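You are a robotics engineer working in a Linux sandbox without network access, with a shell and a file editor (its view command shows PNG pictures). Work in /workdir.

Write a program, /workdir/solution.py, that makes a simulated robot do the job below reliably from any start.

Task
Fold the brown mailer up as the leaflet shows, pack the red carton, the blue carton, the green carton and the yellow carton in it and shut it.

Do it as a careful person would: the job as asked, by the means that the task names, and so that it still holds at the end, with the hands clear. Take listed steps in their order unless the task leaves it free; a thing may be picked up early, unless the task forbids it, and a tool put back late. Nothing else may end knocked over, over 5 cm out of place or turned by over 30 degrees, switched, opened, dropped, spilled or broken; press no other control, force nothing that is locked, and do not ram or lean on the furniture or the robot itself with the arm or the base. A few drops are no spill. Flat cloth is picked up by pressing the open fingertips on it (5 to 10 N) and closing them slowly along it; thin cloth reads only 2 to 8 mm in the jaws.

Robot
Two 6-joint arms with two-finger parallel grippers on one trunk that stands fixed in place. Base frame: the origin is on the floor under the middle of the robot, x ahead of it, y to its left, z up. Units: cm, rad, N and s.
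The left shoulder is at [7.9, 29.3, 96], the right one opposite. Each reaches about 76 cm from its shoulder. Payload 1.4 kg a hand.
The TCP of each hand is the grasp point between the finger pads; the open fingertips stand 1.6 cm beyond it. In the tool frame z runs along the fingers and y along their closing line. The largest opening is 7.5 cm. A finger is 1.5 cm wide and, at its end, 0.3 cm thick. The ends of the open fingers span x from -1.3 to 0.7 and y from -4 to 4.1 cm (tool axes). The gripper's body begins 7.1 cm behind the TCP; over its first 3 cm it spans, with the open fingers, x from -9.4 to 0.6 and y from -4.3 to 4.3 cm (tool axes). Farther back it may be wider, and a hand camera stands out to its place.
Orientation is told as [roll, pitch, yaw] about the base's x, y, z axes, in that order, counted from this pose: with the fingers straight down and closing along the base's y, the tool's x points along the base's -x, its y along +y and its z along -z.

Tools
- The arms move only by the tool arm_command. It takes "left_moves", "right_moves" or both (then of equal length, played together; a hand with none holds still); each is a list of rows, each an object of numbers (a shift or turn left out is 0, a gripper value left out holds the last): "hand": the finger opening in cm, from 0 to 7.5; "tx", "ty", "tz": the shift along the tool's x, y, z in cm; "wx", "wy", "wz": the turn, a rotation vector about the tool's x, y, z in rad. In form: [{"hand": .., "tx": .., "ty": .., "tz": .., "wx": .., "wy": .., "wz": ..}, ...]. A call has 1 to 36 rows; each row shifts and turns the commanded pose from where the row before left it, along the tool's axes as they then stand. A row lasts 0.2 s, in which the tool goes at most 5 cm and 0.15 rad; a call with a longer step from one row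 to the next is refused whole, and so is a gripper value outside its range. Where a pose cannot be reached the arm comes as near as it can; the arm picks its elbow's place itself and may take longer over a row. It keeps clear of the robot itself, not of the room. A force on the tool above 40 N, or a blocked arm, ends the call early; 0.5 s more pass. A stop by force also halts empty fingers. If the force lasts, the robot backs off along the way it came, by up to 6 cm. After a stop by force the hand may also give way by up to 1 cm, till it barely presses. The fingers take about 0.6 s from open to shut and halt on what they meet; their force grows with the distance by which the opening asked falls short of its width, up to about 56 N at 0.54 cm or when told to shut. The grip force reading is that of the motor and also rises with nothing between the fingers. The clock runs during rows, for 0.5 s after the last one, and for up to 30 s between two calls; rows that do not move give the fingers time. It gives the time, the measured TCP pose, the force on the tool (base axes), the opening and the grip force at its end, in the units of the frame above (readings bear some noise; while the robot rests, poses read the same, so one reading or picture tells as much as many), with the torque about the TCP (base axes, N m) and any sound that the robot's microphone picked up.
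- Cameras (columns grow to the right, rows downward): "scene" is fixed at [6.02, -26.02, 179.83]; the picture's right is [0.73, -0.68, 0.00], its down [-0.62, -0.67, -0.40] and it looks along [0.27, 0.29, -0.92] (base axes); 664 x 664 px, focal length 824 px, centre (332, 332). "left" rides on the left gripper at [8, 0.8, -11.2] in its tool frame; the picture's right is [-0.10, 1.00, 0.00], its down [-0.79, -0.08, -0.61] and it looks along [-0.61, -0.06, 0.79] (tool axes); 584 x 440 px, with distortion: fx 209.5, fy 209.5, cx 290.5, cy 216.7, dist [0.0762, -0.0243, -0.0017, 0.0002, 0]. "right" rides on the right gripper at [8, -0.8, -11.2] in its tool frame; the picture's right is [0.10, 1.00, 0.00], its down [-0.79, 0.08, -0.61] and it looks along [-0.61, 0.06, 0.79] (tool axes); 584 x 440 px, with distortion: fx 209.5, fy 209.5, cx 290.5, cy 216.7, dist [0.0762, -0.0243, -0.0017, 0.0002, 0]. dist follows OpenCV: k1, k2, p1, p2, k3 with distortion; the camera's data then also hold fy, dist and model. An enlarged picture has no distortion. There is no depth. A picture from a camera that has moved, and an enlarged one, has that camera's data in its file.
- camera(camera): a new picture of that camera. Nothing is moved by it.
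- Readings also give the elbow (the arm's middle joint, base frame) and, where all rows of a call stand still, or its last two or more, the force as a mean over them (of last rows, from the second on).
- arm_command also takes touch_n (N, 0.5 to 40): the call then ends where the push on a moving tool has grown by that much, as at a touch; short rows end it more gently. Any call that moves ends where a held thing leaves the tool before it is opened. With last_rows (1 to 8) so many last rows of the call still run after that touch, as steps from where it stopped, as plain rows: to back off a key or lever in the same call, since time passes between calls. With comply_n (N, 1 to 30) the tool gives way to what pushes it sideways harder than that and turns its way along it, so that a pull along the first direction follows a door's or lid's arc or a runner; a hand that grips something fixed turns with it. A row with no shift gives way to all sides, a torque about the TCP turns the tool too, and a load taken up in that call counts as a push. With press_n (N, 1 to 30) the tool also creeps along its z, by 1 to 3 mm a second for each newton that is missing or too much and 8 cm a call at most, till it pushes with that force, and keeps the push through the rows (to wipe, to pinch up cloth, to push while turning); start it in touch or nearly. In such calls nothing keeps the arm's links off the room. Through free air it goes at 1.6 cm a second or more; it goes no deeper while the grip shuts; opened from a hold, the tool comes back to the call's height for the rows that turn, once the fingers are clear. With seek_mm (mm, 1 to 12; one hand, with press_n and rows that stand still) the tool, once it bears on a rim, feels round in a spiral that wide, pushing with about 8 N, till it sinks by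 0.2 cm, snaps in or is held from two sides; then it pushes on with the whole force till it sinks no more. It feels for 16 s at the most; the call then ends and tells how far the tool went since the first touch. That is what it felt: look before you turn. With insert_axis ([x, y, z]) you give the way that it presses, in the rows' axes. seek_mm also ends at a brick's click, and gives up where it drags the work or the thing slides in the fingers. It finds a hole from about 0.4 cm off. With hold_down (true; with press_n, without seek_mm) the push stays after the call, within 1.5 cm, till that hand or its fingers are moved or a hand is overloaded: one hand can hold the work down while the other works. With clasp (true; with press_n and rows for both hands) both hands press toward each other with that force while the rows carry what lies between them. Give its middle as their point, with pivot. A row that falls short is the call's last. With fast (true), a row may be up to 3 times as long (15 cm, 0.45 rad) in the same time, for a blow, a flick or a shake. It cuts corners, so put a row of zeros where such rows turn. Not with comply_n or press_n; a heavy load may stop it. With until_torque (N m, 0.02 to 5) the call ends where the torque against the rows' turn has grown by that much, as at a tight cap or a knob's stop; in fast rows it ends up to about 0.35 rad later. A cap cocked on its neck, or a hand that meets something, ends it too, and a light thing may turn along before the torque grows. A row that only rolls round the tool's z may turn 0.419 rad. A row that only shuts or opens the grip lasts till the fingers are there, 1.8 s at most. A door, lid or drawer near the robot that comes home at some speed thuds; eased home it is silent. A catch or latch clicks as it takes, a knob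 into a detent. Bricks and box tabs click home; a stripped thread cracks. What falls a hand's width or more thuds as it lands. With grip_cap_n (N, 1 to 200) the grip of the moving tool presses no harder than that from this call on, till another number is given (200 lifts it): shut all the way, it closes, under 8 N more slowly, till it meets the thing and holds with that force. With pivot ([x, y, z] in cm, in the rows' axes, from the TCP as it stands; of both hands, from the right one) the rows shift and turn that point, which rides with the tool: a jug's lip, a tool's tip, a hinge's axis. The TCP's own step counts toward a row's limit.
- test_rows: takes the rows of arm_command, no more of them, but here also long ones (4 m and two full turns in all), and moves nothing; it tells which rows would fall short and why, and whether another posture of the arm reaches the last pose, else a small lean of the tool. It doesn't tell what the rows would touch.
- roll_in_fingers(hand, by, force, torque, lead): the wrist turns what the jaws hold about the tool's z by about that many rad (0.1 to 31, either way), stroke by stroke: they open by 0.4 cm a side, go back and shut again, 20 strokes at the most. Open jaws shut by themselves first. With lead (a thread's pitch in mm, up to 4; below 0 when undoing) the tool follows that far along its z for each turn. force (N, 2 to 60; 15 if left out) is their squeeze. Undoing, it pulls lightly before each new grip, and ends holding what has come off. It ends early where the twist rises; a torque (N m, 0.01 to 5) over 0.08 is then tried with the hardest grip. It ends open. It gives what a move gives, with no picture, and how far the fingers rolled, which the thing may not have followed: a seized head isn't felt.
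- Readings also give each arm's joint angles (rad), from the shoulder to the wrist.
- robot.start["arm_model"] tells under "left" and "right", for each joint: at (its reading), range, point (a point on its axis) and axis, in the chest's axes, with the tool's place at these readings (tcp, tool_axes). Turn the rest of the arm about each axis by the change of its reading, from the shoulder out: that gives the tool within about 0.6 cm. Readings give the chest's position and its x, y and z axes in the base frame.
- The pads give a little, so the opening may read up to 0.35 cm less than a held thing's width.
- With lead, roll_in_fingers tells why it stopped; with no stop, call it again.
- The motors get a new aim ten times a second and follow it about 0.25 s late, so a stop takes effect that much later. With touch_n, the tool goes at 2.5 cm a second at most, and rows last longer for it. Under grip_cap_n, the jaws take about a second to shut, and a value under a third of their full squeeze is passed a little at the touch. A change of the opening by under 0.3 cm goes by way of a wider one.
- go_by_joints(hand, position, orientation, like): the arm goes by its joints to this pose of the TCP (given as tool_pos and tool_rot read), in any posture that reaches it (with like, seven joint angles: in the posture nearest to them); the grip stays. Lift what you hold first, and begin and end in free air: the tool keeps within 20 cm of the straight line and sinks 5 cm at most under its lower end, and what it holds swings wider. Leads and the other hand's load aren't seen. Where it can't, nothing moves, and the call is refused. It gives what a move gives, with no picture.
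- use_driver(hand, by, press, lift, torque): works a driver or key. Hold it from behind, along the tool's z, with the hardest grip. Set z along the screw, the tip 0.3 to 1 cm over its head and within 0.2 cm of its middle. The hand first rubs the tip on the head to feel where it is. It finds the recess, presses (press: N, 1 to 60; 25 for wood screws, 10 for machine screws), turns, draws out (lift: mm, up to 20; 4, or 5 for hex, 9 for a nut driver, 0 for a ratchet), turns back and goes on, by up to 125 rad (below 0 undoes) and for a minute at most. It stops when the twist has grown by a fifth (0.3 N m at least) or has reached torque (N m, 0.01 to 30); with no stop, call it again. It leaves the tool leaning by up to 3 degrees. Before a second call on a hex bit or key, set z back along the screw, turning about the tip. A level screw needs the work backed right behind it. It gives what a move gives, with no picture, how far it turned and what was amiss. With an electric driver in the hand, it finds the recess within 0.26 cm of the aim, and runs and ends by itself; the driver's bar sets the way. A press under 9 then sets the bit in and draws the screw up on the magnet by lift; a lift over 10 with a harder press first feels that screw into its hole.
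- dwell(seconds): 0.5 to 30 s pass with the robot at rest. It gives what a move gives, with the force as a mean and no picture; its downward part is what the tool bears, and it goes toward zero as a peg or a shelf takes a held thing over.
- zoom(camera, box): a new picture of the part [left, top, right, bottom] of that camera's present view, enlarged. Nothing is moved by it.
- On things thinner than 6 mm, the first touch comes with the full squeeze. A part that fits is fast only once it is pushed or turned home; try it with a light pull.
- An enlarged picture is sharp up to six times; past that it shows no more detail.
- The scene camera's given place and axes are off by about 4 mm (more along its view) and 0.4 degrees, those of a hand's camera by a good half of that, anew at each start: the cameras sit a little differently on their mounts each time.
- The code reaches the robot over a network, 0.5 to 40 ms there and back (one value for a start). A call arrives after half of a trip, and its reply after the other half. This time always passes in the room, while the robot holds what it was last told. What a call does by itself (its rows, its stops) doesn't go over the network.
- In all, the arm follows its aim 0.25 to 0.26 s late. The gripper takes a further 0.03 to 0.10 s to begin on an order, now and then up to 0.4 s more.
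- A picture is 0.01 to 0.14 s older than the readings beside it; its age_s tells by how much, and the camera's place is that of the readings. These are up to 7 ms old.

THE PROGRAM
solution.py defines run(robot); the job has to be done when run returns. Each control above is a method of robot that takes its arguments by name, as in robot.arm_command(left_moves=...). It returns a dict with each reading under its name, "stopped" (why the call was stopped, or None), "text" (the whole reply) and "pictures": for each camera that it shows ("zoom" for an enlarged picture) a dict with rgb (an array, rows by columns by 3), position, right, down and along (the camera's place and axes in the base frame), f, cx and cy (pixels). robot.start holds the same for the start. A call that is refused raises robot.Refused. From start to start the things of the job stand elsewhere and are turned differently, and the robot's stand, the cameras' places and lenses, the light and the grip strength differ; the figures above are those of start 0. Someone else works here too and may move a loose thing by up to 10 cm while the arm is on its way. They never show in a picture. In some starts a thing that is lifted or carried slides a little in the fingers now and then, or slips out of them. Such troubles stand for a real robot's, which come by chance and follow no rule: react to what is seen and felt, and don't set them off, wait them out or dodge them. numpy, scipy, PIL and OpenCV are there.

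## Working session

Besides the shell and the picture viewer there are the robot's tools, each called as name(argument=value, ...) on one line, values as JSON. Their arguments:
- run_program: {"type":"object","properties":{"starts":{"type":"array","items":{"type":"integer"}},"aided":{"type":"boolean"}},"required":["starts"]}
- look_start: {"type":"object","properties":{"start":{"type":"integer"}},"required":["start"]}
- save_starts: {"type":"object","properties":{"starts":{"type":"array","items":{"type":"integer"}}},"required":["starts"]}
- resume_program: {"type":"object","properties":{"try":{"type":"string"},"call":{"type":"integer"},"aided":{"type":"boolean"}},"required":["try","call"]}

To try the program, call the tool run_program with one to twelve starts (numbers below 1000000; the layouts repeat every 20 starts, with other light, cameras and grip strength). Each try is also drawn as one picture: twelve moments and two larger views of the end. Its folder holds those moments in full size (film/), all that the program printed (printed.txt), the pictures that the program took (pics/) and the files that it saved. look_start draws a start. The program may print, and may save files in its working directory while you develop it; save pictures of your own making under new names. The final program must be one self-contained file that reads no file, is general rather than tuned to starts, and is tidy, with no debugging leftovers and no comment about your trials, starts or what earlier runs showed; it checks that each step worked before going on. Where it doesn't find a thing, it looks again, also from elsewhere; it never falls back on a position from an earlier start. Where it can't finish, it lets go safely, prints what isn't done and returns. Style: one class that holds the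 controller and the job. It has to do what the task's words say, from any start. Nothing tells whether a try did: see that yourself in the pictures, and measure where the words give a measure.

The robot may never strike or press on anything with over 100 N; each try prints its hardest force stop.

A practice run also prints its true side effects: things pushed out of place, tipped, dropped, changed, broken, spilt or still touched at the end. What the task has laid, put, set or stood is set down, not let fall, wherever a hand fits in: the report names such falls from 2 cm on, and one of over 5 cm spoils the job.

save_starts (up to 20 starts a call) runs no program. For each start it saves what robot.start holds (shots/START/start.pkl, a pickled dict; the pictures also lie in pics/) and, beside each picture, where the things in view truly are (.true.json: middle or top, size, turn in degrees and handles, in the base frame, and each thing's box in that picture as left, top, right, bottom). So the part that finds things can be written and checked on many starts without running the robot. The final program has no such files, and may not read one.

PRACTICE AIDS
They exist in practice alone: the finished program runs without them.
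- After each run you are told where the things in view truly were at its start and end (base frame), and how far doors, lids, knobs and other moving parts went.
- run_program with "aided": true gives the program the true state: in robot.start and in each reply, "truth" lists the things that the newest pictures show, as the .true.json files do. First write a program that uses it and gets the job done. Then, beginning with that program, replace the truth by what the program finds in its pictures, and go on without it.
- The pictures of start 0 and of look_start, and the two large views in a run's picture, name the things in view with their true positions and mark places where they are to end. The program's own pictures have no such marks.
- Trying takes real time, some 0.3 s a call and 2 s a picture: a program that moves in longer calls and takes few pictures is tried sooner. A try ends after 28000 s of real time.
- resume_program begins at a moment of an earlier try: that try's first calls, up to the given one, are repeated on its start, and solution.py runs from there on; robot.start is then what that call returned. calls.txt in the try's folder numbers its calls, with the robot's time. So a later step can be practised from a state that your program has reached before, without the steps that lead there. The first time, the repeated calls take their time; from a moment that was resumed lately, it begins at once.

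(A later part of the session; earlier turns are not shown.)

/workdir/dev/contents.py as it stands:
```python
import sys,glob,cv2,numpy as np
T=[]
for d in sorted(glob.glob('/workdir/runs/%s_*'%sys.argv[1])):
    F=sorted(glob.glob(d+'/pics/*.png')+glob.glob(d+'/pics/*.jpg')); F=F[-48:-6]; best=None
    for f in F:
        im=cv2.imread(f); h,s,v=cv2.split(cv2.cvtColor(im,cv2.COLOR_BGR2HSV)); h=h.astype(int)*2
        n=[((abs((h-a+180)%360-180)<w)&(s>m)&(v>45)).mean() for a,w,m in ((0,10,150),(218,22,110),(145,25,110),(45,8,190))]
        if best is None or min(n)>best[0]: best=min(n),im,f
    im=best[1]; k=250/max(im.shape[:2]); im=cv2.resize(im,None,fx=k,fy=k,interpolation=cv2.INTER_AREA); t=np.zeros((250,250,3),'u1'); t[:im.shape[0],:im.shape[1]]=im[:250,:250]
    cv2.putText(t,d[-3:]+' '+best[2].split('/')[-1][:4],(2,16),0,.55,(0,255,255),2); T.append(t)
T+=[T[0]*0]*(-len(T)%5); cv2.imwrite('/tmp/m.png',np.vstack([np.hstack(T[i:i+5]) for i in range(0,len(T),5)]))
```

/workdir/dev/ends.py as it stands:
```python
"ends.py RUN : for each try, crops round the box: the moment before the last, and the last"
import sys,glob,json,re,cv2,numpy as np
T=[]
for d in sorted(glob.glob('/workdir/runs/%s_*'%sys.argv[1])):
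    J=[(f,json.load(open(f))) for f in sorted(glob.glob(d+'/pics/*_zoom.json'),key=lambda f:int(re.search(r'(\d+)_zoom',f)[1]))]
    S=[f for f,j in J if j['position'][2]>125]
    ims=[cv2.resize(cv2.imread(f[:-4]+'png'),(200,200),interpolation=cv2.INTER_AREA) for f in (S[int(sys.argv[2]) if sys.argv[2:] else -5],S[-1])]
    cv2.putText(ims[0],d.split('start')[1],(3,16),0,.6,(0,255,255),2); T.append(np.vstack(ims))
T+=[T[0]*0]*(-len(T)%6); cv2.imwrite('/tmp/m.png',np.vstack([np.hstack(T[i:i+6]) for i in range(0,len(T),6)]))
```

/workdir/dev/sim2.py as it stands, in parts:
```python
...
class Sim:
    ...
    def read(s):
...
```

```bash
cd /workdir; python3 dev/contents.py 102; cp /tmp/m.png /tmp/m1.png; python3 dev/ends.py 102
```

```text
(no output)
```

View /tmp/m1.png

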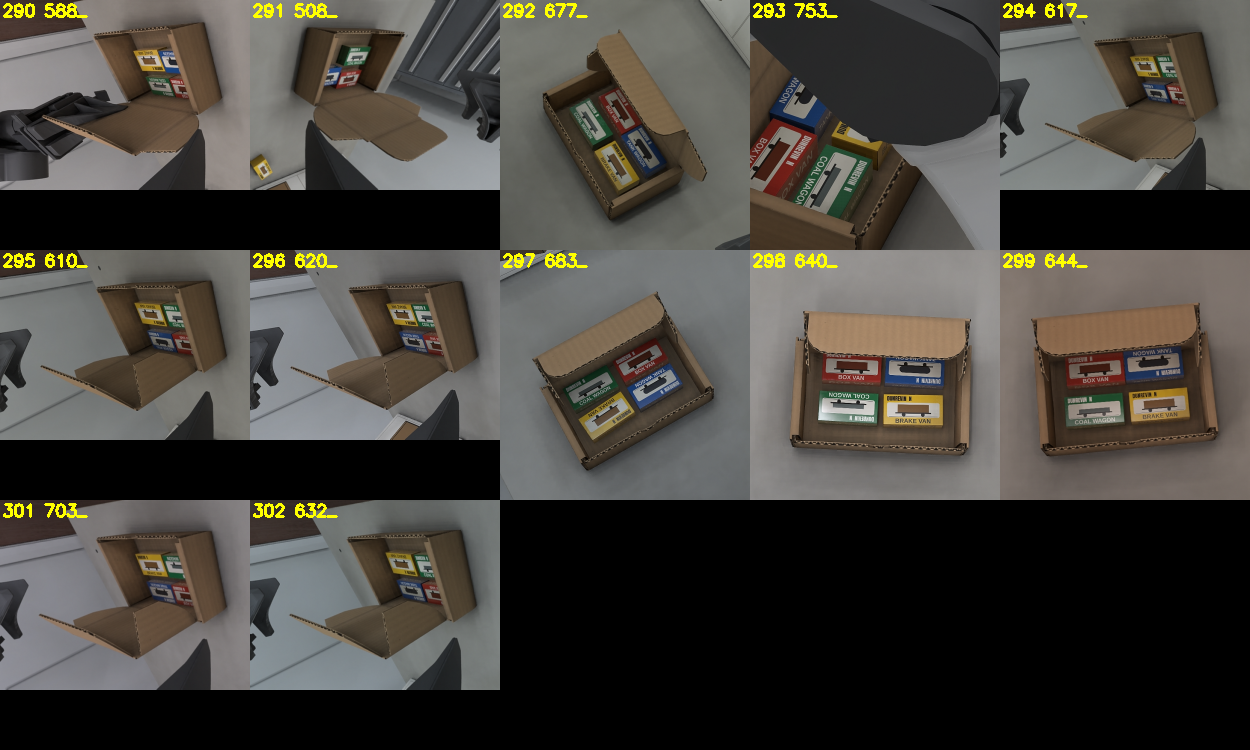

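View /tmp/m.png

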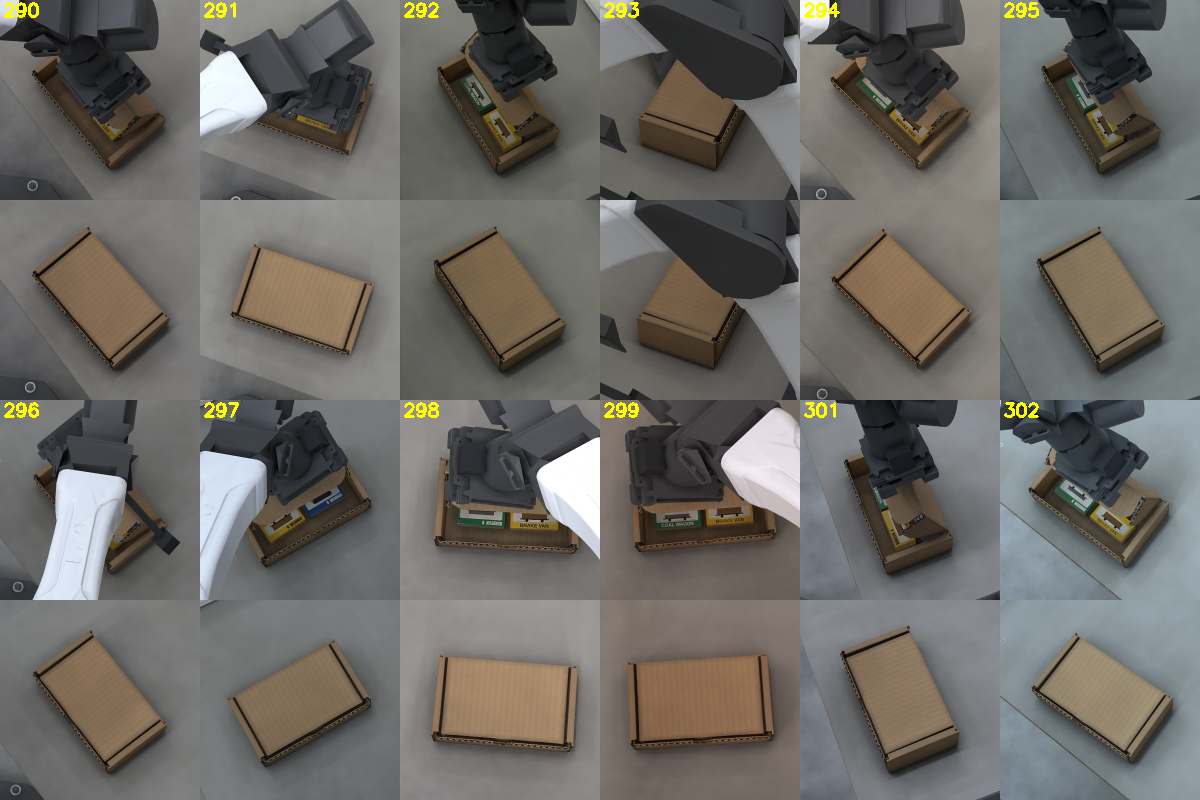

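```bash
cd /workdir && cmp solution.py solution_v102.txt && echo same; grep -n -i "truth\|open(\|pickle\|imwrite\|imread\|debug\|TODO\|start [0-9]\|run [0-9]\|^class \|^import\|^from" solution.py; awk 'length>120' solution.py | wc -l; python3 - <<'E'
import ast,re
s=open('/workdir/solution.py').read(); t=ast.parse(s)
print('unused:',[n.name for n in ast.walk(t) if isinstance(n,ast.FunctionDef) and len(re.findall(r'\b'+n.name+r'\b',s))<2])
E
```

```text
same
10:import re
11:from collections import namedtuple
12:from contextlib import suppress
13:from copy import copy
14:from functools import cache
15:from itertools import product
16:from types import SimpleNamespace
18:import cv2
19:import numpy as np
20:from scipy.ndimage import map_coordinates
21:from scipy.optimize import least_squares
22:from scipy.spatial.distance import cdist
23:from scipy.spatial.transform import Rotation
604:class MailerJob:
0
unused: ['__init__']
```

run_program(starts=[300,303,304,305,306,307,308,309])

```text
start 300: the program ran to its end; ended at 1196 s after 869 calls; force stops 0; side effects: none; picture: runs/103_start300/film.png
truly, at the start (base frame, cm): brown mailer middle [23.4, 1.6, 74.1], turned -111.0 degrees; red carton middle [45.8, 15.9, 75.0], turned -175.0 degrees; brown mailer inside top [23.8, 1.4, 74.3], turned -111.0 degrees; blue carton middle [39.7, -17.5, 75.0], turned -94.0 degrees; green carton middle [49.7, 22.9, 75.0], turned 155.0 degrees; yellow carton middle [50.1, -17.6, 75.0], turned -53.0 degrees; brown mailer right lid wing middle [34.6, -13.1, 74.1], turned to 0.0 degrees (shut 90.0, open 0.0); brown mailer left inner wall middle [29.8, 18.1, 74.1], turned to -0.0 degrees (shut 90.0, open 0.0); brown mailer left wall top middle [28.7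, 15.3, 74.1], turned to -0.0 degrees (shut 90.0, open 0.0); brown mailer left back ear middle [34.5, 8.8, 74.1], turned to 0.0 degrees (shut 90.0, open 0.0); brown mailer left outer wall middle [27.6, 12.4, 74.1], turned to -0.0 degrees (shut 90.0, open 0.0); brown mailer right back ear middle [26.8, -11.2, 74.1], turned to 0.0 degrees (shut 90.0, open 0.0); brown mailer lid middle [38.0, -4.1, 74.1], turned to -0.0 degrees (shut 90.0, open 0.0); brown mailer tuck flap middle [44.9, -6.8, 74.1], turned to -0.0 degrees (shut 90.0, open 0.0); brown mailer left lid wing middle [41.6, 4.9, 74.1], turned to 0.0 degrees (shut 90.0, open 0.0); brown mailer back wall middle [30.8, -1.3, 74.1], turned to -0.0 degrees (shut 90.0, open 0.0)
truly, at the end (base frame, cm): brown mailer middle [33.6, 1.6, 74.1], turned -88.0 degrees; brown mailer inside top [34.0, 1.6, 74.3], turned -88.0 degrees; blue carton middle [36.9, -1.8, 75.3], turned 90.0 degrees; yellow carton middle [32.3, -1.7, 75.3], turned -88.0 degrees; brown mailer left wall top middle [33.4, 10.1, 79.7], turned to 80.3 degrees (shut 90.0, open 0.0); brown mailer right wall top middle [33.8, -7.0, 79.7], turned to 80.6 degrees (shut 90.0, open 0.0); brown mailer left outer wall middle [33.3, 10.4, 76.9], turned to 89.6 degrees (shut 90.0, open 0.0); brown mailer right outer wall middle [33.8, -7.3, 76.9], turned to 89.6 degrees (shut 90.0, open 0.0); brown mailer left inner wall middle [33.4, 9.7, 77.1], turned to 98.9 degrees (shut 90.0, open 0.0); brown mailer right front ear middle [30.7, -7.0, 76.9], turned to 89.4 degrees (shut 90.0, open 0.0); brown mailer left back ear middle [36.2, 10.1, 76.7], turned to 89.5 degrees (shut 90.0, open 0.0); brown mailer right inner wall middle [33.8, -6.6, 77.1], turned to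 98.6 degrees (shut 90.0, open 0.0); brown mailer left front ear middle [30.2, 10.0, 76.9], turned to 89.4 degrees (shut 90.0, open 0.0); brown mailer left lid wing middle [33.4, 9.1, 77.4], turned to 93.6 degrees (shut 90.0, open 0.0); brown mailer right back ear middle [36.7, -6.9, 76.7], turned to 89.5 degrees (shut 90.0, open 0.0); brown mailer right lid wing middle [33.8, -6.0, 77.4], turned to 93.0 degrees (shut 90.0, open 0.0)
truly, parts that move: brown mailer right lid wing turns from 90 (shut) to 0 (open) degrees: 0 at the start, 0 to 162.5 on the way, 93 at the end; brown mailer left inner wall turns from 90 (shut) to 0 (open) degrees: -0 at the start, -0 to 110.6 on the way, 98.9 at the end; brown mailer left wall top turns from 90 (shut) to 0 (open) degrees: -0 at the start, -1 to 98.9 on the way, 80.3 at the end; brown mailer left back ear turns from 90 (shut) to 0 (open) degrees: 0 at the start, -49.7 to 145.1 on the way, 89.5 at the end; brown mailer left outer wall turns from 90 (shut) to 0 (open) degrees: -0 at the start, -0.4 to 90.5 on the way, 89.6 at the end; brown mailer right back ear turns from 90 (shut) to 0 (open) degrees: 0 at the start, -24 to 145.4 on the way, 89.5 at the end; brown mailer lid turns from 90 (shut) to 0 (open) degrees: -0 at the start, -3.2 to 91.3 on the way, 91.3 at the end; brown mailer tuck flap turns from 90 (shut) to 0 (open) degrees: -0 at the start, -0 to 118.2 on the way, 88.2 at the end
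moving the red carton: the hand does not see the red carton clearly
The mailer is folded, packed and shut.

start 303: the program ran to its end; ended at 991 s after 651 calls; force stops 0; side effects: none; picture: runs/103_start303/film.png
truly, at the start (base frame, cm): brown mailer middle [33.4, 13.6, 74.1], turned -90.0 degrees; red carton middle [42.4, 36.0, 75.0], turned 20.0 degrees; brown mailer inside top [33.8, 13.6, 74.3], turned -90.0 degrees; blue carton middle [49.9, -8.8, 75.0], turned -11.0 degrees; green carton middle [50.6, 34.1, 75.0], turned 70.0 degrees; yellow carton middle [55.6, -0.5, 75.0], turned 110.0 degrees; brown mailer left wall top middle [33.3, 28.3, 74.1], turned to -0.0 degrees (shut 90.0, open 0.0); brown mailer left inner wall middle [33.3, 31.3, 74.1], turned to -0.0 degrees (shut 90.0, open 0.0); brown mailer left outer wall middle [33.3, 25.2, 74.1], turned to -0.0 degrees (shut 90.0, open 0.0); brown mailer left back ear middle [41.1, 24.4, 74.1], turned to 0.0 degrees (shut 90.0, open 0.0); brown mailer left front ear middle [25.6, 24.3, 74.1], turned to -0.0 degrees (shut 90.0, open 0.0); brown mailer left lid wing middle [49.0, 23.4, 74.1], turned to 0.0 degrees (shut 90.0, open 0.0); brown mailer back wall middle [41.3, 13.6, 74.1], turned to -0.0 degrees (shut 90.0, open 0.0); brown mailer front wall middle [25.5, 13.6, 74.1], turned to 0.0 degrees (shut 90.0, open 0.0); brown mailer lid middle [49.0, 13.7, 74.1], turned to -0.0 degrees (shut 90.0, open 0.0); brown mailer right outer wall middle [33.5, 2.0, 74.1], turned to -0.0 degrees (shut 90.0, open 0.0)
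truly, at the end (base frame, cm): brown mailer middle [37.3, 6.7, 74.1], turned -87.0 degrees; red carton middle [40.3, 10.1, 75.3], turned -86.0 degrees; brown mailer inside top [37.7, 6.8, 74.3], turned -87.0 degrees; blue carton middle [40.8, 3.6, 75.3], turned -86.0 degrees; green carton middle [36.1, 10.2, 75.3], turned -86.0 degrees; yellow carton middle [36.5, 3.3, 75.3], turned 93.0 degrees; brown mailer right wall top middle [37.8, -1.8, 79.7], turned to 81.2 degrees (shut 90.0, open 0.0); brown mailer left wall top middle [36.9, 15.3, 79.7], turned to 80.5 degrees (shut 90.0, open 0.0); brown mailer right outer wall middle [37.8, -2.1, 76.9], turned to 89.5 degrees (shut 90.0, open 0.0); brown mailer left outer wall middle [36.9, 15.6, 76.9], turned to 89.6 degrees (shut 90.0, open 0.0); brown mailer right front ear middle [34.6, -1.9, 76.9], turned to 89.4 degrees (shut 90.0, open 0.0); brown mailer right inner wall middle [37.7, -1.4, 77.1], turned to 98.0 degrees (shut 90.0, open 0.0); brown mailer left back ear middle [39.7, 15.4, 76.7], turned to 89.5 degrees (shut 90.0, open 0.0); brown mailer left inner wall middle [36.9, 14.9, 77.1], turned to 98.7 degrees (shut 90.0, open 0.0); brown mailer right lid wing middle [37.8, -0.8, 77.4], turned to 94.9 degrees (shut 90.0, open 0.0); brown mailer right back ear middle [40.6, -1.6, 76.7], turned to 89.5 degrees (shut 90.0, open 0.0)
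truly, parts that move: brown mailer left wall top turns from 90 (shut) to 0 (open) degrees: -0 at the start, -0 to 98.7 on the way, 80.5 at the end; brown mailer left inner wall turns from 90 (shut) to 0 (open) degrees: -0 at the start, -0 to 111.7 on the way, 98.7 at the end; brown mailer left outer wall turns from 90 (shut) to 0 (open) degrees: -0 at the start, -0 to 90.5 on the way, 89.6 at the end; brown mailer left back ear turns from 90 (shut) to 0 (open) degrees: 0 at the start, -20.7 to 146.3 on the way, 89.5 at the end; brown mailer left front ear turns from 90 (shut) to 0 (open) degrees: -0 at the start, -34.4 to 146.6 on the way, 89.4 at the end; brown mailer left lid wing turns from 90 (shut) to 0 (open) degrees: 0 at the start, 0 to 164.4 on the way, 94.2 at the end; brown mailer back wall turns from 90 (shut) to 0 (open) degrees: -0 at the start, -0.1 to 151.9 on the way, 91.4 at the end; brown mailer front wall turns from 90 (shut) to 0 (open) degrees: 0 at the start, 0 to 150.1 on the way, 85.5 at the end
The mailer is folded, packed and shut.

start 304: the program ran to its end; ended at 1021 s after 711 calls; force stops 0; side effects: none; picture: runs/103_start304/film.png
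truly, at the start (base frame, cm): brown mailer middle [30.6, 5.4, 74.1], turned -69.0 degrees; red carton middle [32.4, 26.9, 75.0], turned 143.0 degrees; brown mailer inside top [31.0, 5.6, 74.3], turned -69.0 degrees; blue carton middle [42.4, -15.6, 75.0], turned -40.0 degrees; green carton middle [46.8, 29.3, 75.0], turned 56.0 degrees; yellow carton middle [54.5, -10.2, 75.0], turned 56.0 degrees; brown mailer left lid wing middle [41.8, 20.1, 74.1], turned to 0.0 degrees (shut 90.0, open 0.0); brown mailer left back ear middle [34.1, 18.2, 74.1], turned to 0.0 degrees (shut 90.0, open 0.0); brown mailer left inner wall middle [24.3, 21.9, 74.1], turned to 0.0 degrees (shut 90.0, open 0.0); brown mailer left wall top middle [25.4, 19.1, 74.1], turned to -0.0 degrees (shut 90.0, open 0.0); brown mailer left outer wall middle [26.5, 16.2, 74.1], turned to -0.0 degrees (shut 90.0, open 0.0); brown mailer lid middle [45.3, 11.0, 74.1], turned to -0.0 degrees (shut 90.0, open 0.0); brown mailer back wall middle [38.0, 8.2, 74.1], turned to -0.0 degrees (shut 90.0, open 0.0); brown mailer tuck flap middle [52.1, 13.7, 74.1], turned to -0.0 degrees (shut 90.0, open 0.0); brown mailer left front ear middle [19.6, 12.7, 74.1], turned to -0.0 degrees (shut 90.0, open 0.0); brown mailer right lid wing middle [48.8, 2.0, 74.1], turned to 0.0 degrees (shut 90.0, open 0.0)
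truly, at the end (base frame, cm): brown mailer middle [37.6, -0.9, 74.1], turned -87.0 degrees; red carton middle [40.4, 3.0, 75.3], turned 92.0 degrees; brown mailer inside top [38.0, -0.9, 74.3], turned -87.0 degrees; blue carton middle [40.9, -3.8, 75.3], turned 93.0 degrees; green carton middle [36.0, 2.7, 75.3], turned -88.0 degrees; yellow carton middle [36.6, -4.3, 75.3], turned 95.0 degrees; brown mailer right wall top middle [38.0, -9.4, 79.7], turned to 80.7 degrees (shut 90.0, open 0.0); brown mailer left wall top middle [37.1, 7.6, 79.7], turned to 80.9 degrees (shut 90.0, open 0.0); brown mailer right outer wall middle [38.0, -9.7, 76.9], turned to 89.6 degrees (shut 90.0, open 0.0); brown mailer right front ear middle [34.9, -9.6, 76.9], turned to 89.4 degrees (shut 90.0, open 0.0); brown mailer left outer wall middle [37.1, 7.9, 76.9], turned to 89.6 degrees (shut 90.0, open 0.0); brown mailer right inner wall middle [38.0, -9.0, 77.1], turned to 98.5 degrees (shut 90.0, open 0.0); brown mailer right back ear middle [40.8, -9.3, 76.7], turned to 89.5 degrees (shut 90.0, open 0.0); brown mailer right lid wing middle [38.0, -8.4, 77.4], turned to 95.3 degrees (shut 90.0, open 0.0); brown mailer left back ear middle [40.0, 7.7, 76.7], turned to 89.5 degrees (shut 90.0, open 0.0); brown mailer left inner wall middle [37.1, 7.2, 77.1], turned to 98.2 degrees (shut 90.0, open 0.0)
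truly, parts that move: brown mailer left lid wing turns from 90 (shut) to 0 (open) degrees: 0 at the start, 0 to 162.5 on the way, 93.1 at the end; brown mailer left back ear turns from 90 (shut) to 0 (open) degrees: 0 at the start, -19.7 to 142.4 on the way, 89.5 at the end; brown mailer left inner wall turns from 90 (shut) to 0 (open) degrees: 0 at the start, 0 to 111.1 on the way, 98.2 at the end; brown mailer left wall top turns from 90 (shut) to 0 (open) degrees: -0 at the start, -0.8 to 98.8 on the way, 80.9 at the end; brown mailer left outer wall turns from 90 (shut) to 0 (open) degrees: -0 at the start, -0 to 90.5 on the way, 89.6 at the end; brown mailer lid turns from 90 (shut) to 0 (open) degrees: -0 at the start, -3 to 91.3 on the way, 91.3 at the end; brown mailer back wall turns from 90 (shut) to 0 (open) degrees: -0 at the start, -0.1 to 151.4 on the way, 91.4 at the end; brown mailer tuck flap turns from 90 (shut) to 0 (open) degrees: -0 at the start, -0 to 122.2 on the way, 88.2 at the end
The mailer is folded, packed and shut.

start 305: the program ran to its end; ended at 920 s after 631 calls; force stops 0; side effects: none; picture: runs/103_start305/film.png
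truly, at the start (base frame, cm): brown mailer middle [28.4, 12.2, 74.1], turned -108.0 degrees; red carton middle [43.8, 31.5, 75.0], turned 138.0 degrees; brown mailer inside top [28.8, 12.1, 74.3], turned -108.0 degrees; blue carton middle [54.0, -16.3, 75.0], turned 176.0 degrees; green carton middle [52.7, 26.7, 75.0], turned -38.0 degrees; yellow carton middle [39.6, -14.4, 75.0], turned -95.0 degrees; brown mailer left outer wall middle [32.1, 23.2, 74.1], turned to -0.0 degrees (shut 90.0, open 0.0); brown mailer left wall top middle [33.0, 26.1, 74.1], turned to -0.0 degrees (shut 90.0, open 0.0); brown mailer left inner wall middle [34.0, 29.0, 74.1], turned to -0.0 degrees (shut 90.0, open 0.0); brown mailer left front ear middle [24.4, 24.8, 74.1], turned to -0.0 degrees (shut 90.0, open 0.0); brown mailer left back ear middle [39.1, 19.9, 74.1], turned to 0.0 degrees (shut 90.0, open 0.0); brown mailer front wall middle [20.9, 14.7, 74.1], turned to 0.0 degrees (shut 90.0, open 0.0); brown mailer back wall middle [35.9, 9.7, 74.1], turned to -0.0 degrees (shut 90.0, open 0.0); brown mailer left lid wing middle [46.3, 16.4, 74.1], turned to 0.0 degrees (shut 90.0, open 0.0); brown mailer lid middle [43.2, 7.2, 74.1], turned to -0.0 degrees (shut 90.0, open 0.0); brown mailer right front ear middle [17.6, 4.5, 74.1], turned to -0.0 degrees (shut 90.0, open 0.0)
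truly, at the end (base frame, cm): brown mailer middle [36.9, 0.7, 74.1], turned -88.0 degrees; red carton middle [40.0, 3.9, 75.3], turned 93.0 degrees; brown mailer inside top [37.3, 0.7, 74.3], turned -88.0 degrees; blue carton middle [40.2, -2.8, 75.3], turned -88.0 degrees; yellow carton middle [35.7, -3.2, 75.3], turned -87.0 degrees; brown mailer right wall top middle [37.3, -7.9, 79.7], turned to 81.0 degrees (shut 90.0, open 0.0); brown mailer left wall top middle [36.5, 9.2, 79.7], turned to 80.4 degrees (shut 90.0, open 0.0); brown mailer right outer wall middle [37.3, -8.2, 76.9], turned to 89.5 degrees (shut 90.0, open 0.0); brown mailer left outer wall middle [36.5, 9.5, 76.9], turned to 89.6 degrees (shut 90.0, open 0.0); brown mailer right front ear middle [34.2, -8.0, 76.9], turned to 89.4 degrees (shut 90.0, open 0.0); brown mailer right inner wall middle [37.2, -7.5, 77.1], turned to 98.2 degrees (shut 90.0, open 0.0); brown mailer left back ear middle [39.4, 9.3, 76.7], turned to 89.5 degrees (shut 90.0, open 0.0); brown mailer left inner wall middle [36.5, 8.8, 77.1], turned to 98.7 degrees (shut 90.0, open 0.0); brown mailer right lid wing middle [37.3, -6.9, 77.4], turned to 93.7 degrees (shut 90.0, open 0.0); brown mailer right back ear middle [40.1, -7.7, 76.7], turned to 89.5 degrees (shut 90.0, open 0.0); brown mailer left front ear middle [33.5, 9.0, 76.9], turned to 89.4 degrees (shut 90.0, open 0.0)
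truly, parts that move: brown mailer left outer wall turns from 90 (shut) to 0 (open) degrees: -0 at the start, -0 to 90.5 on the way, 89.6 at the end; brown mailer left wall top turns from 90 (shut) to 0 (open) degrees: -0 at the start, -0 to 98.2 on the way, 80.4 at the end; brown mailer left inner wall turns from 90 (shut) to 0 (open) degrees: -0 at the start, -0 to 111 on the way, 98.7 at the end; brown mailer left front ear turns from 90 (shut) to 0 (open) degrees: -0 at the start, -32.6 to 146.4 on the way, 89.4 at the end; brown mailer left back ear turns from 90 (shut) to 0 (open) degrees: 0 at the start, -6.8 to 143.6 on the way, 89.5 at the end; brown mailer front wall turns from 90 (shut) to 0 (open) degrees: 0 at the start, 0 to 149.8 on the way, 86.8 at the end; brown mailer back wall turns from 90 (shut) to 0 (open) degrees: -0 at the start, -0.1 to 149.9 on the way, 91.3 at the end; brown mailer left lid wing turns from 90 (shut) to 0 (open) degrees: 0 at the start, 0 to 161.7 on the way, 92.6 at the end
The mailer is folded, packed and shut.

start 306: the program ran to its end; ended at 1039 s after 730 calls; force stops 0; side effects: none; picture: runs/103_start306/film.png
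truly, at the start (base frame, cm): brown mailer middle [32.4, 2.1, 74.1], turned -100.0 degrees; red carton middle [44.3, 18.9, 75.0], turned -96.0 degrees; brown mailer inside top [32.8, 2.0, 74.3], turned -100.0 degrees; blue carton middle [42.2, -16.4, 75.0], turned -178.0 degrees; green carton middle [54.6, 18.0, 75.0], turned -107.0 degrees; yellow carton middle [53.7, -17.7, 75.0], turned 48.0 degrees; brown mailer right wall top middle [29.9, -12.4, 74.1], turned to -0.0 degrees (shut 90.0, open 0.0); brown mailer right outer wall middle [30.4, -9.4, 74.1], turned to -0.0 degrees (shut 90.0, open 0.0); brown mailer right inner wall middle [29.4, -15.4, 74.1], turned to -0.0 degrees (shut 90.0, open 0.0); brown mailer right back ear middle [38.2, -9.8, 74.1], turned to 0.0 degrees (shut 90.0, open 0.0); brown mailer right front ear middle [22.9, -7.2, 74.1], turned to -0.0 degrees (shut 90.0, open 0.0); brown mailer right lid wing middle [46.2, -10.1, 74.1], turned to 0.0 degrees (shut 90.0, open 0.0); brown mailer back wall middle [40.2, 0.7, 74.1], turned to -0.0 degrees (shut 90.0, open 0.0); brown mailer front wall middle [24.6, 3.4, 74.1], turned to 0.0 degrees (shut 90.0, open 0.0); brown mailer lid middle [47.8, -0.5, 74.1], turned to -0.0 degrees (shut 90.0, open 0.0); brown mailer left outer wall middle [34.3, 13.5, 74.1], turned to -0.0 degrees (shut 90.0, open 0.0)
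truly, at the end (base frame, cm): brown mailer middle [37.2, 1.4, 74.1], turned -87.0 degrees; red carton middle [40.3, 4.9, 75.3], turned -87.0 degrees; brown mailer inside top [37.6, 1.4, 74.3], turned -87.0 degrees; blue carton middle [40.7, -2.2, 75.3], turned -87.0 degrees; yellow carton middle [36.1, -2.4, 75.3], turned 93.0 degrees; brown mailer right wall top middle [37.7, -7.1, 79.7], turned to 80.2 degrees (shut 90.0, open 0.0); brown mailer left wall top middle [36.8, 9.9, 79.7], turned to 80.6 degrees (shut 90.0, open 0.0); brown mailer right outer wall middle [37.7, -7.5, 76.9], turned to 89.6 degrees (shut 90.0, open 0.0); brown mailer right front ear middle [34.6, -7.3, 76.9], turned to 89.4 degrees (shut 90.0, open 0.0); brown mailer left outer wall middle [36.8, 10.2, 76.9], turned to 89.6 degrees (shut 90.0, open 0.0); brown mailer right inner wall middle [37.6, -6.7, 77.1], turned to 98.9 degrees (shut 90.0, open 0.0); brown mailer right lid wing middle [37.7, -6.2, 77.4], turned to 93.0 degrees (shut 90.0, open 0.0); brown mailer left back ear middle [39.6, 10.0, 76.7], turned to 89.5 degrees (shut 90.0, open 0.0); brown mailer left inner wall middle [36.8, 9.5, 77.1], turned to 98.6 degrees (shut 90.0, open 0.0); brown mailer right back ear middle [40.5, -7.0, 76.7], turned to 89.5 degrees (shut 90.0, open 0.0); brown mailer left lid wing middle [36.9, 9.0, 77.4], turned to 91.8 degrees (shut 90.0, open 0.0)
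truly, parts that move: brown mailer right wall top turns from 90 (shut) to 0 (open) degrees: -0 at the start, -0.9 to 95.3 on the way, 80.2 at the end; brown mailer right outer wall turns from 90 (shut) to 0 (open) degrees: -0 at the start, -0.7 to 90.5 on the way, 89.6 at the end; brown mailer right inner wall turns from 90 (shut) to 0 (open) degrees: -0 at the start, -0 to 111.3 on the way, 98.9 at the end; brown mailer right back ear turns from 90 (shut) to 0 (open) degrees: 0 at the start, -46.6 to 136.6 on the way, 89.5 at the end; brown mailer right front ear turns from 90 (shut) to 0 (open) degrees: -0 at the start, -32.7 to 146.7 on the way, 89.4 at the end; brown mailer right lid wing turns from 90 (shut) to 0 (open) degrees: 0 at the start, -0.9 to 162.2 on the way, 93 at the end; brown mailer back wall turns from 90 (shut) to 0 (open) degrees: -0 at the start, -0.1 to 152.5 on the way, 91.4 at the end; brown mailer front wall turns from 90 (shut) to 0 (open) degrees: 0 at the start, 0 to 149.7 on the way, 87 at the end
moving the red carton: the hand does not see the red carton clearly
moving the red carton: stopped in row 15 (left hand): the held thing left the tool; the commanded pose is now the measured one
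The mailer is folded, packed and shut.

start 307: the program ran to its end; ended at 1037 s after 723 calls; force stops 0; side effects: none; picture: runs/103_start307/film.png
truly, at the start (base frame, cm): brown mailer middle [33.9, -9.4, 74.1], turned -103.0 degrees; red carton middle [32.7, 15.1, 75.0], turned 103.0 degrees; brown mailer inside top [34.3, -9.5, 74.3], turned -103.0 degrees; blue carton middle [39.7, -30.4, 75.0], turned 135.0 degrees; green carton middle [54.3, 12.8, 75.0], turned 170.0 degrees; yellow carton middle [51.2, -30.7, 75.0], turned 10.0 degrees; brown mailer right wall top middle [30.6, -23.7, 74.1], turned to -0.0 degrees (shut 90.0, open 0.0); brown mailer right outer wall middle [31.3, -20.7, 74.1], turned to -0.0 degrees (shut 90.0, open 0.0); brown mailer right inner wall middle [29.9, -26.6, 74.1], turned to -0.0 degrees (shut 90.0, open 0.0); brown mailer right back ear middle [39.0, -21.6, 74.1], turned to 0.0 degrees (shut 90.0, open 0.0); brown mailer right front ear middle [23.9, -18.1, 74.1], turned to -0.0 degrees (shut 90.0, open 0.0); brown mailer left front ear middle [28.8, 2.8, 74.1], turned to -0.0 degrees (shut 90.0, open 0.0); brown mailer right lid wing middle [47.0, -22.4, 74.1], turned to 0.0 degrees (shut 90.0, open 0.0); brown mailer back wall middle [41.6, -11.2, 74.1], turned to -0.0 degrees (shut 90.0, open 0.0); brown mailer front wall middle [26.2, -7.6, 74.1], turned to 0.0 degrees (shut 90.0, open 0.0); brown mailer left outer wall middle [36.5, 1.9, 74.1], turned to -0.0 degrees (shut 90.0, open 0.0)
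truly, at the end (base frame, cm): brown mailer middle [37.3, -1.1, 74.1], turned -92.0 degrees; red carton middle [40.6, 2.2, 75.3], turned 88.0 degrees; brown mailer inside top [37.7, -1.2, 74.3], turned -92.0 degrees; blue carton middle [40.4, -4.6, 75.3], turned -91.0 degrees; green carton middle [36.1, 2.4, 75.3], turned 87.0 degrees; yellow carton middle [36.0, -4.6, 75.3], turned 89.0 degrees; brown mailer left wall top middle [37.6, 7.4, 79.7], turned to 80.9 degrees (shut 90.0, open 0.0); brown mailer right wall top middle [37.1, -9.7, 79.7], turned to 80.8 degrees (shut 90.0, open 0.0); brown mailer right outer wall middle [37.1, -10.0, 76.9], turned to 89.6 degrees (shut 90.0, open 0.0); brown mailer left outer wall middle [37.6, 7.7, 76.9], turned to 89.6 degrees (shut 90.0, open 0.0); brown mailer left front ear middle [34.5, 7.4, 76.9], turned to 89.4 degrees (shut 90.0, open 0.0); brown mailer right inner wall middle [37.1, -9.3, 77.1], turned to 98.4 degrees (shut 90.0, open 0.0); brown mailer left inner wall middle [37.6, 7.0, 77.1], turned to 98.2 degrees (shut 90.0, open 0.0); brown mailer right back ear middle [39.9, -9.7, 76.7], turned to 89.5 degrees (shut 90.0, open 0.0); brown mailer right front ear middle [34.0, -9.6, 76.9], turned to 89.4 degrees (shut 90.0, open 0.0); brown mailer left lid wing middle [37.6, 6.5, 77.4], turned to 92.0 degrees (shut 90.0, open 0.0)
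truly, parts that move: brown mailer right wall top turns from 90 (shut) to 0 (open) degrees: -0 at the start, -0 to 98.7 on the way, 80.8 at the end; brown mailer right outer wall turns from 90 (shut) to 0 (open) degrees: -0 at the start, -0 to 90.5 on the way, 89.6 at the end; brown mailer right inner wall turns from 90 (shut) to 0 (open) degrees: -0 at the start, -0 to 110.6 on the way, 98.4 at the end; brown mailer right back ear turns from 90 (shut) to 0 (open) degrees: 0 at the start, -17.8 to 142.2 on the way, 89.5 at the end; brown mailer right front ear turns from 90 (shut) to 0 (open) degrees: -0 at the start, -29.8 to 144.5 on the way, 89.4 at the end; brown mailer left front ear turns from 90 (shut) to 0 (open) degrees: -0 at the start, -29.8 to 145 on the way, 89.4 at the end; brown mailer right lid wing turns from 90 (shut) to 0 (open) degrees: 0 at the start, 0 to 165.4 on the way, 93.9 at the end; brown mailer back wall turns from 90 (shut) to 0 (open) degrees: -0 at the start, -0 to 150.5 on the way, 91.4 at the end
moving the red carton: the red carton is not where it was
moving the blue carton: stopped in row 28 (right hand): the held thing left the tool; the commanded pose is now the measured one
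The mailer is folded, packed and shut.

start 308: the program ran to its end; ended at 1058 s after 727 calls; force stops 0; side effects: none; picture: runs/103_start308/film.png
truly, at the start (base frame, cm): brown mailer middle [29.9, 7.9, 74.1], turned -100.0 degrees; red carton middle [50.1, 27.5, 75.0], turned -148.0 degrees; brown mailer inside top [30.3, 7.9, 74.3], turned -100.0 degrees; blue carton middle [42.4, -10.4, 75.0], turned 145.0 degrees; green carton middle [59.4, 37.2, 75.0], turned -179.0 degrees; yellow carton middle [53.3, -9.3, 75.0], turned -28.0 degrees; brown mailer left inner wall middle [32.8, 25.4, 74.1], turned to -0.0 degrees (shut 90.0, open 0.0); brown mailer left wall top middle [32.3, 22.4, 74.1], turned to -0.0 degrees (shut 90.0, open 0.0); brown mailer left outer wall middle [31.8, 19.4, 74.1], turned to -0.0 degrees (shut 90.0, open 0.0); brown mailer left front ear middle [24.0, 19.8, 74.1], turned to -0.0 degrees (shut 90.0, open 0.0); brown mailer left back ear middle [39.3, 17.2, 74.1], turned to 0.0 degrees (shut 90.0, open 0.0); brown mailer front wall middle [22.1, 9.2, 74.1], turned to 0.0 degrees (shut 90.0, open 0.0); brown mailer left lid wing middle [47.0, 14.9, 74.1], turned to 0.0 degrees (shut 90.0, open 0.0); brown mailer back wall middle [37.7, 6.6, 74.1], turned to -0.0 degrees (shut 90.0, open 0.0); brown mailer lid middle [45.3, 5.3, 74.1], turned to -0.0 degrees (shut 90.0, open 0.0); brown mailer right inner wall middle [26.9, -9.5, 74.1], turned to -0.0 degrees (shut 90.0, open 0.0)
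truly, at the end (base frame, cm): brown mailer middle [37.8, 4.0, 74.1], turned -88.0 degrees; red carton middle [41.0, 7.3, 75.3], turned 93.0 degrees; brown mailer inside top [38.2, 4.0, 74.3], turned -88.0 degrees; blue carton middle [40.9, 0.8, 75.3], turned 94.0 degrees; green carton middle [36.5, 7.4, 75.3], turned 94.0 degrees; yellow carton middle [36.5, 0.6, 75.3], turned 92.0 degrees; brown mailer right wall top middle [38.2, -4.5, 79.7], turned to 81.4 degrees (shut 90.0, open 0.0); brown mailer left wall top middle [37.5, 12.5, 79.7], turned to 81.0 degrees (shut 90.0, open 0.0); brown mailer right outer wall middle [38.2, -4.9, 76.9], turned to 89.5 degrees (shut 90.0, open 0.0); brown mailer right front ear middle [35.1, -4.7, 76.9], turned to 89.4 degrees (shut 90.0, open 0.0); brown mailer right inner wall middle [38.2, -4.2, 77.1], turned to 97.8 degrees (shut 90.0, open 0.0); brown mailer left outer wall middle [37.5, 12.8, 76.9], turned to 89.6 degrees (shut 90.0, open 0.0); brown mailer right back ear middle [41.0, -4.4, 76.7], turned to 89.5 degrees (shut 90.0, open 0.0); brown mailer right lid wing middle [38.2, -3.5, 77.4], turned to 95.0 degrees (shut 90.0, open 0.0); brown mailer left back ear middle [40.3, 12.6, 76.7], turned to 89.5 degrees (shut 90.0, open 0.0); brown mailer left inner wall middle [37.5, 12.1, 77.1], turned to 98.2 degrees (shut 90.0, open 0.0)
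truly, parts that move: brown mailer left inner wall turns from 90 (shut) to 0 (open) degrees: -0 at the start, -0 to 110.2 on the way, 98.2 at the end; brown mailer left wall top turns from 90 (shut) to 0 (open) degrees: -0 at the start, -0 to 98.9 on the way, 81 at the end; brown mailer left outer wall turns from 90 (shut) to 0 (open) degrees: -0 at the start, -0 to 90.5 on the way, 89.6 at the end; brown mailer left front ear turns from 90 (shut) to 0 (open) degrees: -0 at the start, -33.1 to 144.6 on the way, 89.4 at the end; brown mailer left back ear turns from 90 (shut) to 0 (open) degrees: 0 at the start, -22.7 to 151 on the way, 89.5 at the end; brown mailer front wall turns from 90 (shut) to 0 (open) degrees: 0 at the start, 0 to 149.8 on the way, 85.9 at the end; brown mailer left lid wing turns from 90 (shut) to 0 (open) degrees: 0 at the start, 0 to 161.4 on the way, 92.4 at the end; brown mailer back wall turns from 90 (shut) to 0 (open) degrees: -0 at the start, -0.1 to 152.9 on the way, 91.4 at the end
moving the blue carton: the fingers missed the blue carton
The mailer is folded, packed and shut.

start 309: the program ran to its end; ended at 941 s after 641 calls; force stops 0; side effects: none; picture: runs/103_start309/film.png
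truly, at the start (base frame, cm): brown mailer middle [35.4, 0.9, 74.1], turned -77.0 degrees; red carton middle [47.5, 28.6, 75.0], turned -169.0 degrees; brown mailer inside top [35.8, 1.0, 74.3], turned -77.0 degrees; blue carton middle [51.2, -15.0, 75.0], turned 146.0 degrees; green carton middle [56.9, 19.4, 75.0], turned 52.0 degrees; yellow carton middle [59.5, -12.0, 75.0], turned -178.0 degrees; brown mailer left inner wall middle [31.4, 18.1, 74.1], turned to -0.0 degrees (shut 90.0, open 0.0); brown mailer left wall top middle [32.1, 15.2, 74.1], turned to -0.0 degrees (shut 90.0, open 0.0); brown mailer left outer wall middle [32.8, 12.2, 74.1], turned to -0.0 degrees (shut 90.0, open 0.0); brown mailer left back ear middle [40.6, 13.1, 74.1], turned to 0.0 degrees (shut 90.0, open 0.0); brown mailer left front ear middle [25.5, 9.6, 74.1], turned to -0.0 degrees (shut 90.0, open 0.0); brown mailer left lid wing middle [48.5, 13.9, 74.1], turned to 0.0 degrees (shut 90.0, open 0.0); brown mailer back wall middle [43.2, 2.7, 74.1], turned to -0.0 degrees (shut 90.0, open 0.0); brown mailer front wall middle [27.8, -0.9, 74.1], turned to 0.0 degrees (shut 90.0, open 0.0); brown mailer lid middle [50.7, 4.5, 74.1], turned to -0.0 degrees (shut 90.0, open 0.0); brown mailer tuck flap middle [57.9, 6.1, 74.1], turned to -0.0 degrees (shut 90.0, open 0.0)
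truly, at the end (base frame, cm): brown mailer middle [37.7, 0.9, 74.1], turned -87.0 degrees; red carton middle [40.8, 4.3, 75.3], turned 93.0 degrees; brown mailer inside top [38.1, 0.9, 74.3], turned -87.0 degrees; blue carton middle [41.2, -2.4, 75.3], turned -86.0 degrees; yellow carton middle [36.8, -2.8, 75.3], turned -86.0 degrees; brown mailer right wall top middle [38.2, -7.6, 79.7], turned to 80.4 degrees (shut 90.0, open 0.0); brown mailer left wall top middle [37.3, 9.4, 79.7], turned to 80.7 degrees (shut 90.0, open 0.0); brown mailer right outer wall middle [38.2, -8.0, 76.9], turned to 89.6 degrees (shut 90.0, open 0.0); brown mailer left outer wall middle [37.3, 9.7, 76.9], turned to 89.6 degrees (shut 90.0, open 0.0); brown mailer right front ear middle [35.0, -7.8, 77.0], turned to 89.4 degrees (shut 90.0, open 0.0); brown mailer right inner wall middle [38.1, -7.3, 77.1], turned to 98.7 degrees (shut 90.0, open 0.0); brown mailer left back ear middle [40.1, 9.5, 76.7], turned to 89.5 degrees (shut 90.0, open 0.0); brown mailer left inner wall middle [37.3, 9.0, 77.1], turned to 98.4 degrees (shut 90.0, open 0.0); brown mailer right lid wing middle [38.2, -6.7, 77.4], turned to 94.6 degrees (shut 90.0, open 0.0); brown mailer right back ear middle [41.0, -7.5, 76.7], turned to 89.5 degrees (shut 90.0, open 0.0); brown mailer left front ear middle [34.1, 9.2, 77.0], turned to 89.4 degrees (shut 90.0, open 0.0)
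truly, parts that move: brown mailer left inner wall turns from 90 (shut) to 0 (open) degrees: -0 at the start, -0 to 110.9 on the way, 98.4 at the end; brown mailer left wall top turns from 90 (shut) to 0 (open) degrees: -0 at the start, -0 to 98.9 on the way, 80.7 at the end; brown mailer left outer wall turns from 90 (shut) to 0 (open) degrees: -0 at the start, -0 to 90.5 on the way, 89.6 at the end; brown mailer left back ear turns from 90 (shut) to 0 (open) degrees: 0 at the start, -7.7 to 140.5 on the way, 89.5 at the end; brown mailer left front ear turns from 90 (shut) to 0 (open) degrees: -0 at the start, -27.8 to 145.2 on the way, 89.4 at the end; brown mailer left lid wing turns from 90 (shut) to 0 (open) degrees: 0 at the start, 0 to 160.8 on the way, 92.1 at the end; brown mailer back wall turns from 90 (shut) to 0 (open) degrees: -0 at the start, -0.1 to 150.9 on the way, 91.4 at the end; brown mailer front wall turns from 90 (shut) to 0 (open) degrees: 0 at the start, 0 to 148.6 on the way, 84.6 at the end
The mailer is folded, packed and shut.
```

```bash
cd /workdir; cmp solution.py solution_v102.txt && echo same; sed -i 's/F=F\[-48:-6\]/F=F[-30:-6]/' dev/contents.py; python3 dev/contents.py 103; cp /tmp/m.png /tmp/m1.png; python3 dev/ends.py 103
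```

```text
sameTraceback (most recent call last):
  File "/workdir/dev/ends.py", line 7, in <module>
    ims=[cv2.resize(cv2.imread(f[:-4]+'png'),(200,200),interpolation=cv2.INTER_AREA) for f in (S[int(sys.argv[2]) if sys.argv[2:] else -5],S[-1])]
                                                                                               ~^^^^^^^^^^^^^^^^^^^^^^^^^^^^^^^^^^^^^^^^^^
IndexError: list index out of range
```

View /tmp/m1.png

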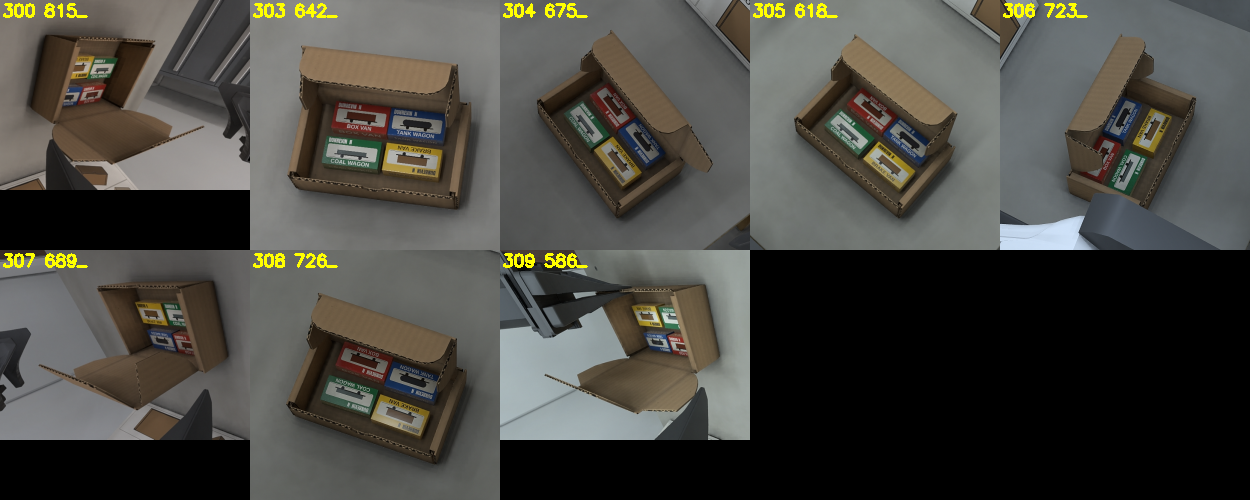

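View /tmp/m.png

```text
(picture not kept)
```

```bash
cd /workdir && python3 - <<'E'
import glob,cv2,numpy as np
T=[]
for d in sorted(glob.glob('runs/103_*')):
    F=sorted(glob.glob(d+'/pics/*_zoom.png'))
    ims=[cv2.resize(cv2.imread(f),(170,170),interpolation=cv2.INTER_AREA) for f in (F[-3],F[-1])]
    cv2.putText(ims[0],d[-3:],(3,16),0,.6,(0,255,255),2); T.append(np.vstack(ims))
cv2.imwrite('/tmp/m.png',np.hstack(T))
E
```

```text
(no output)
```

View /tmp/m.png

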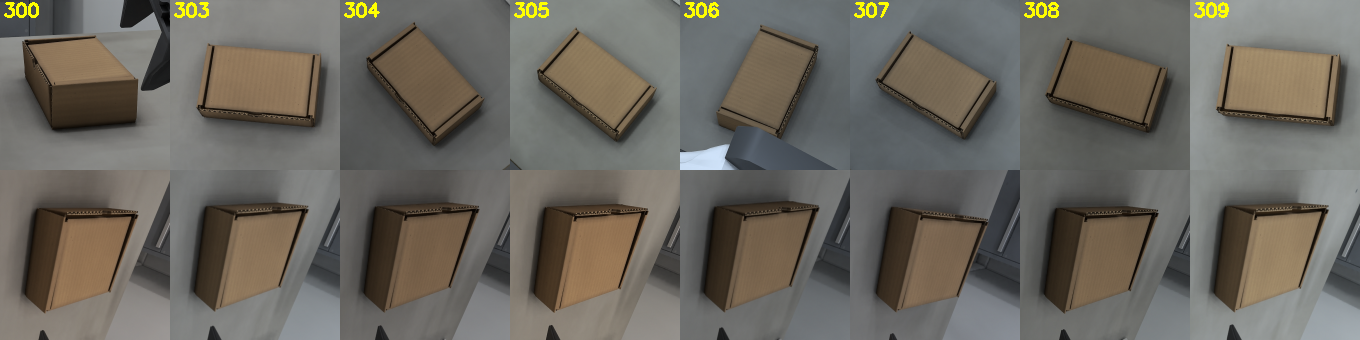

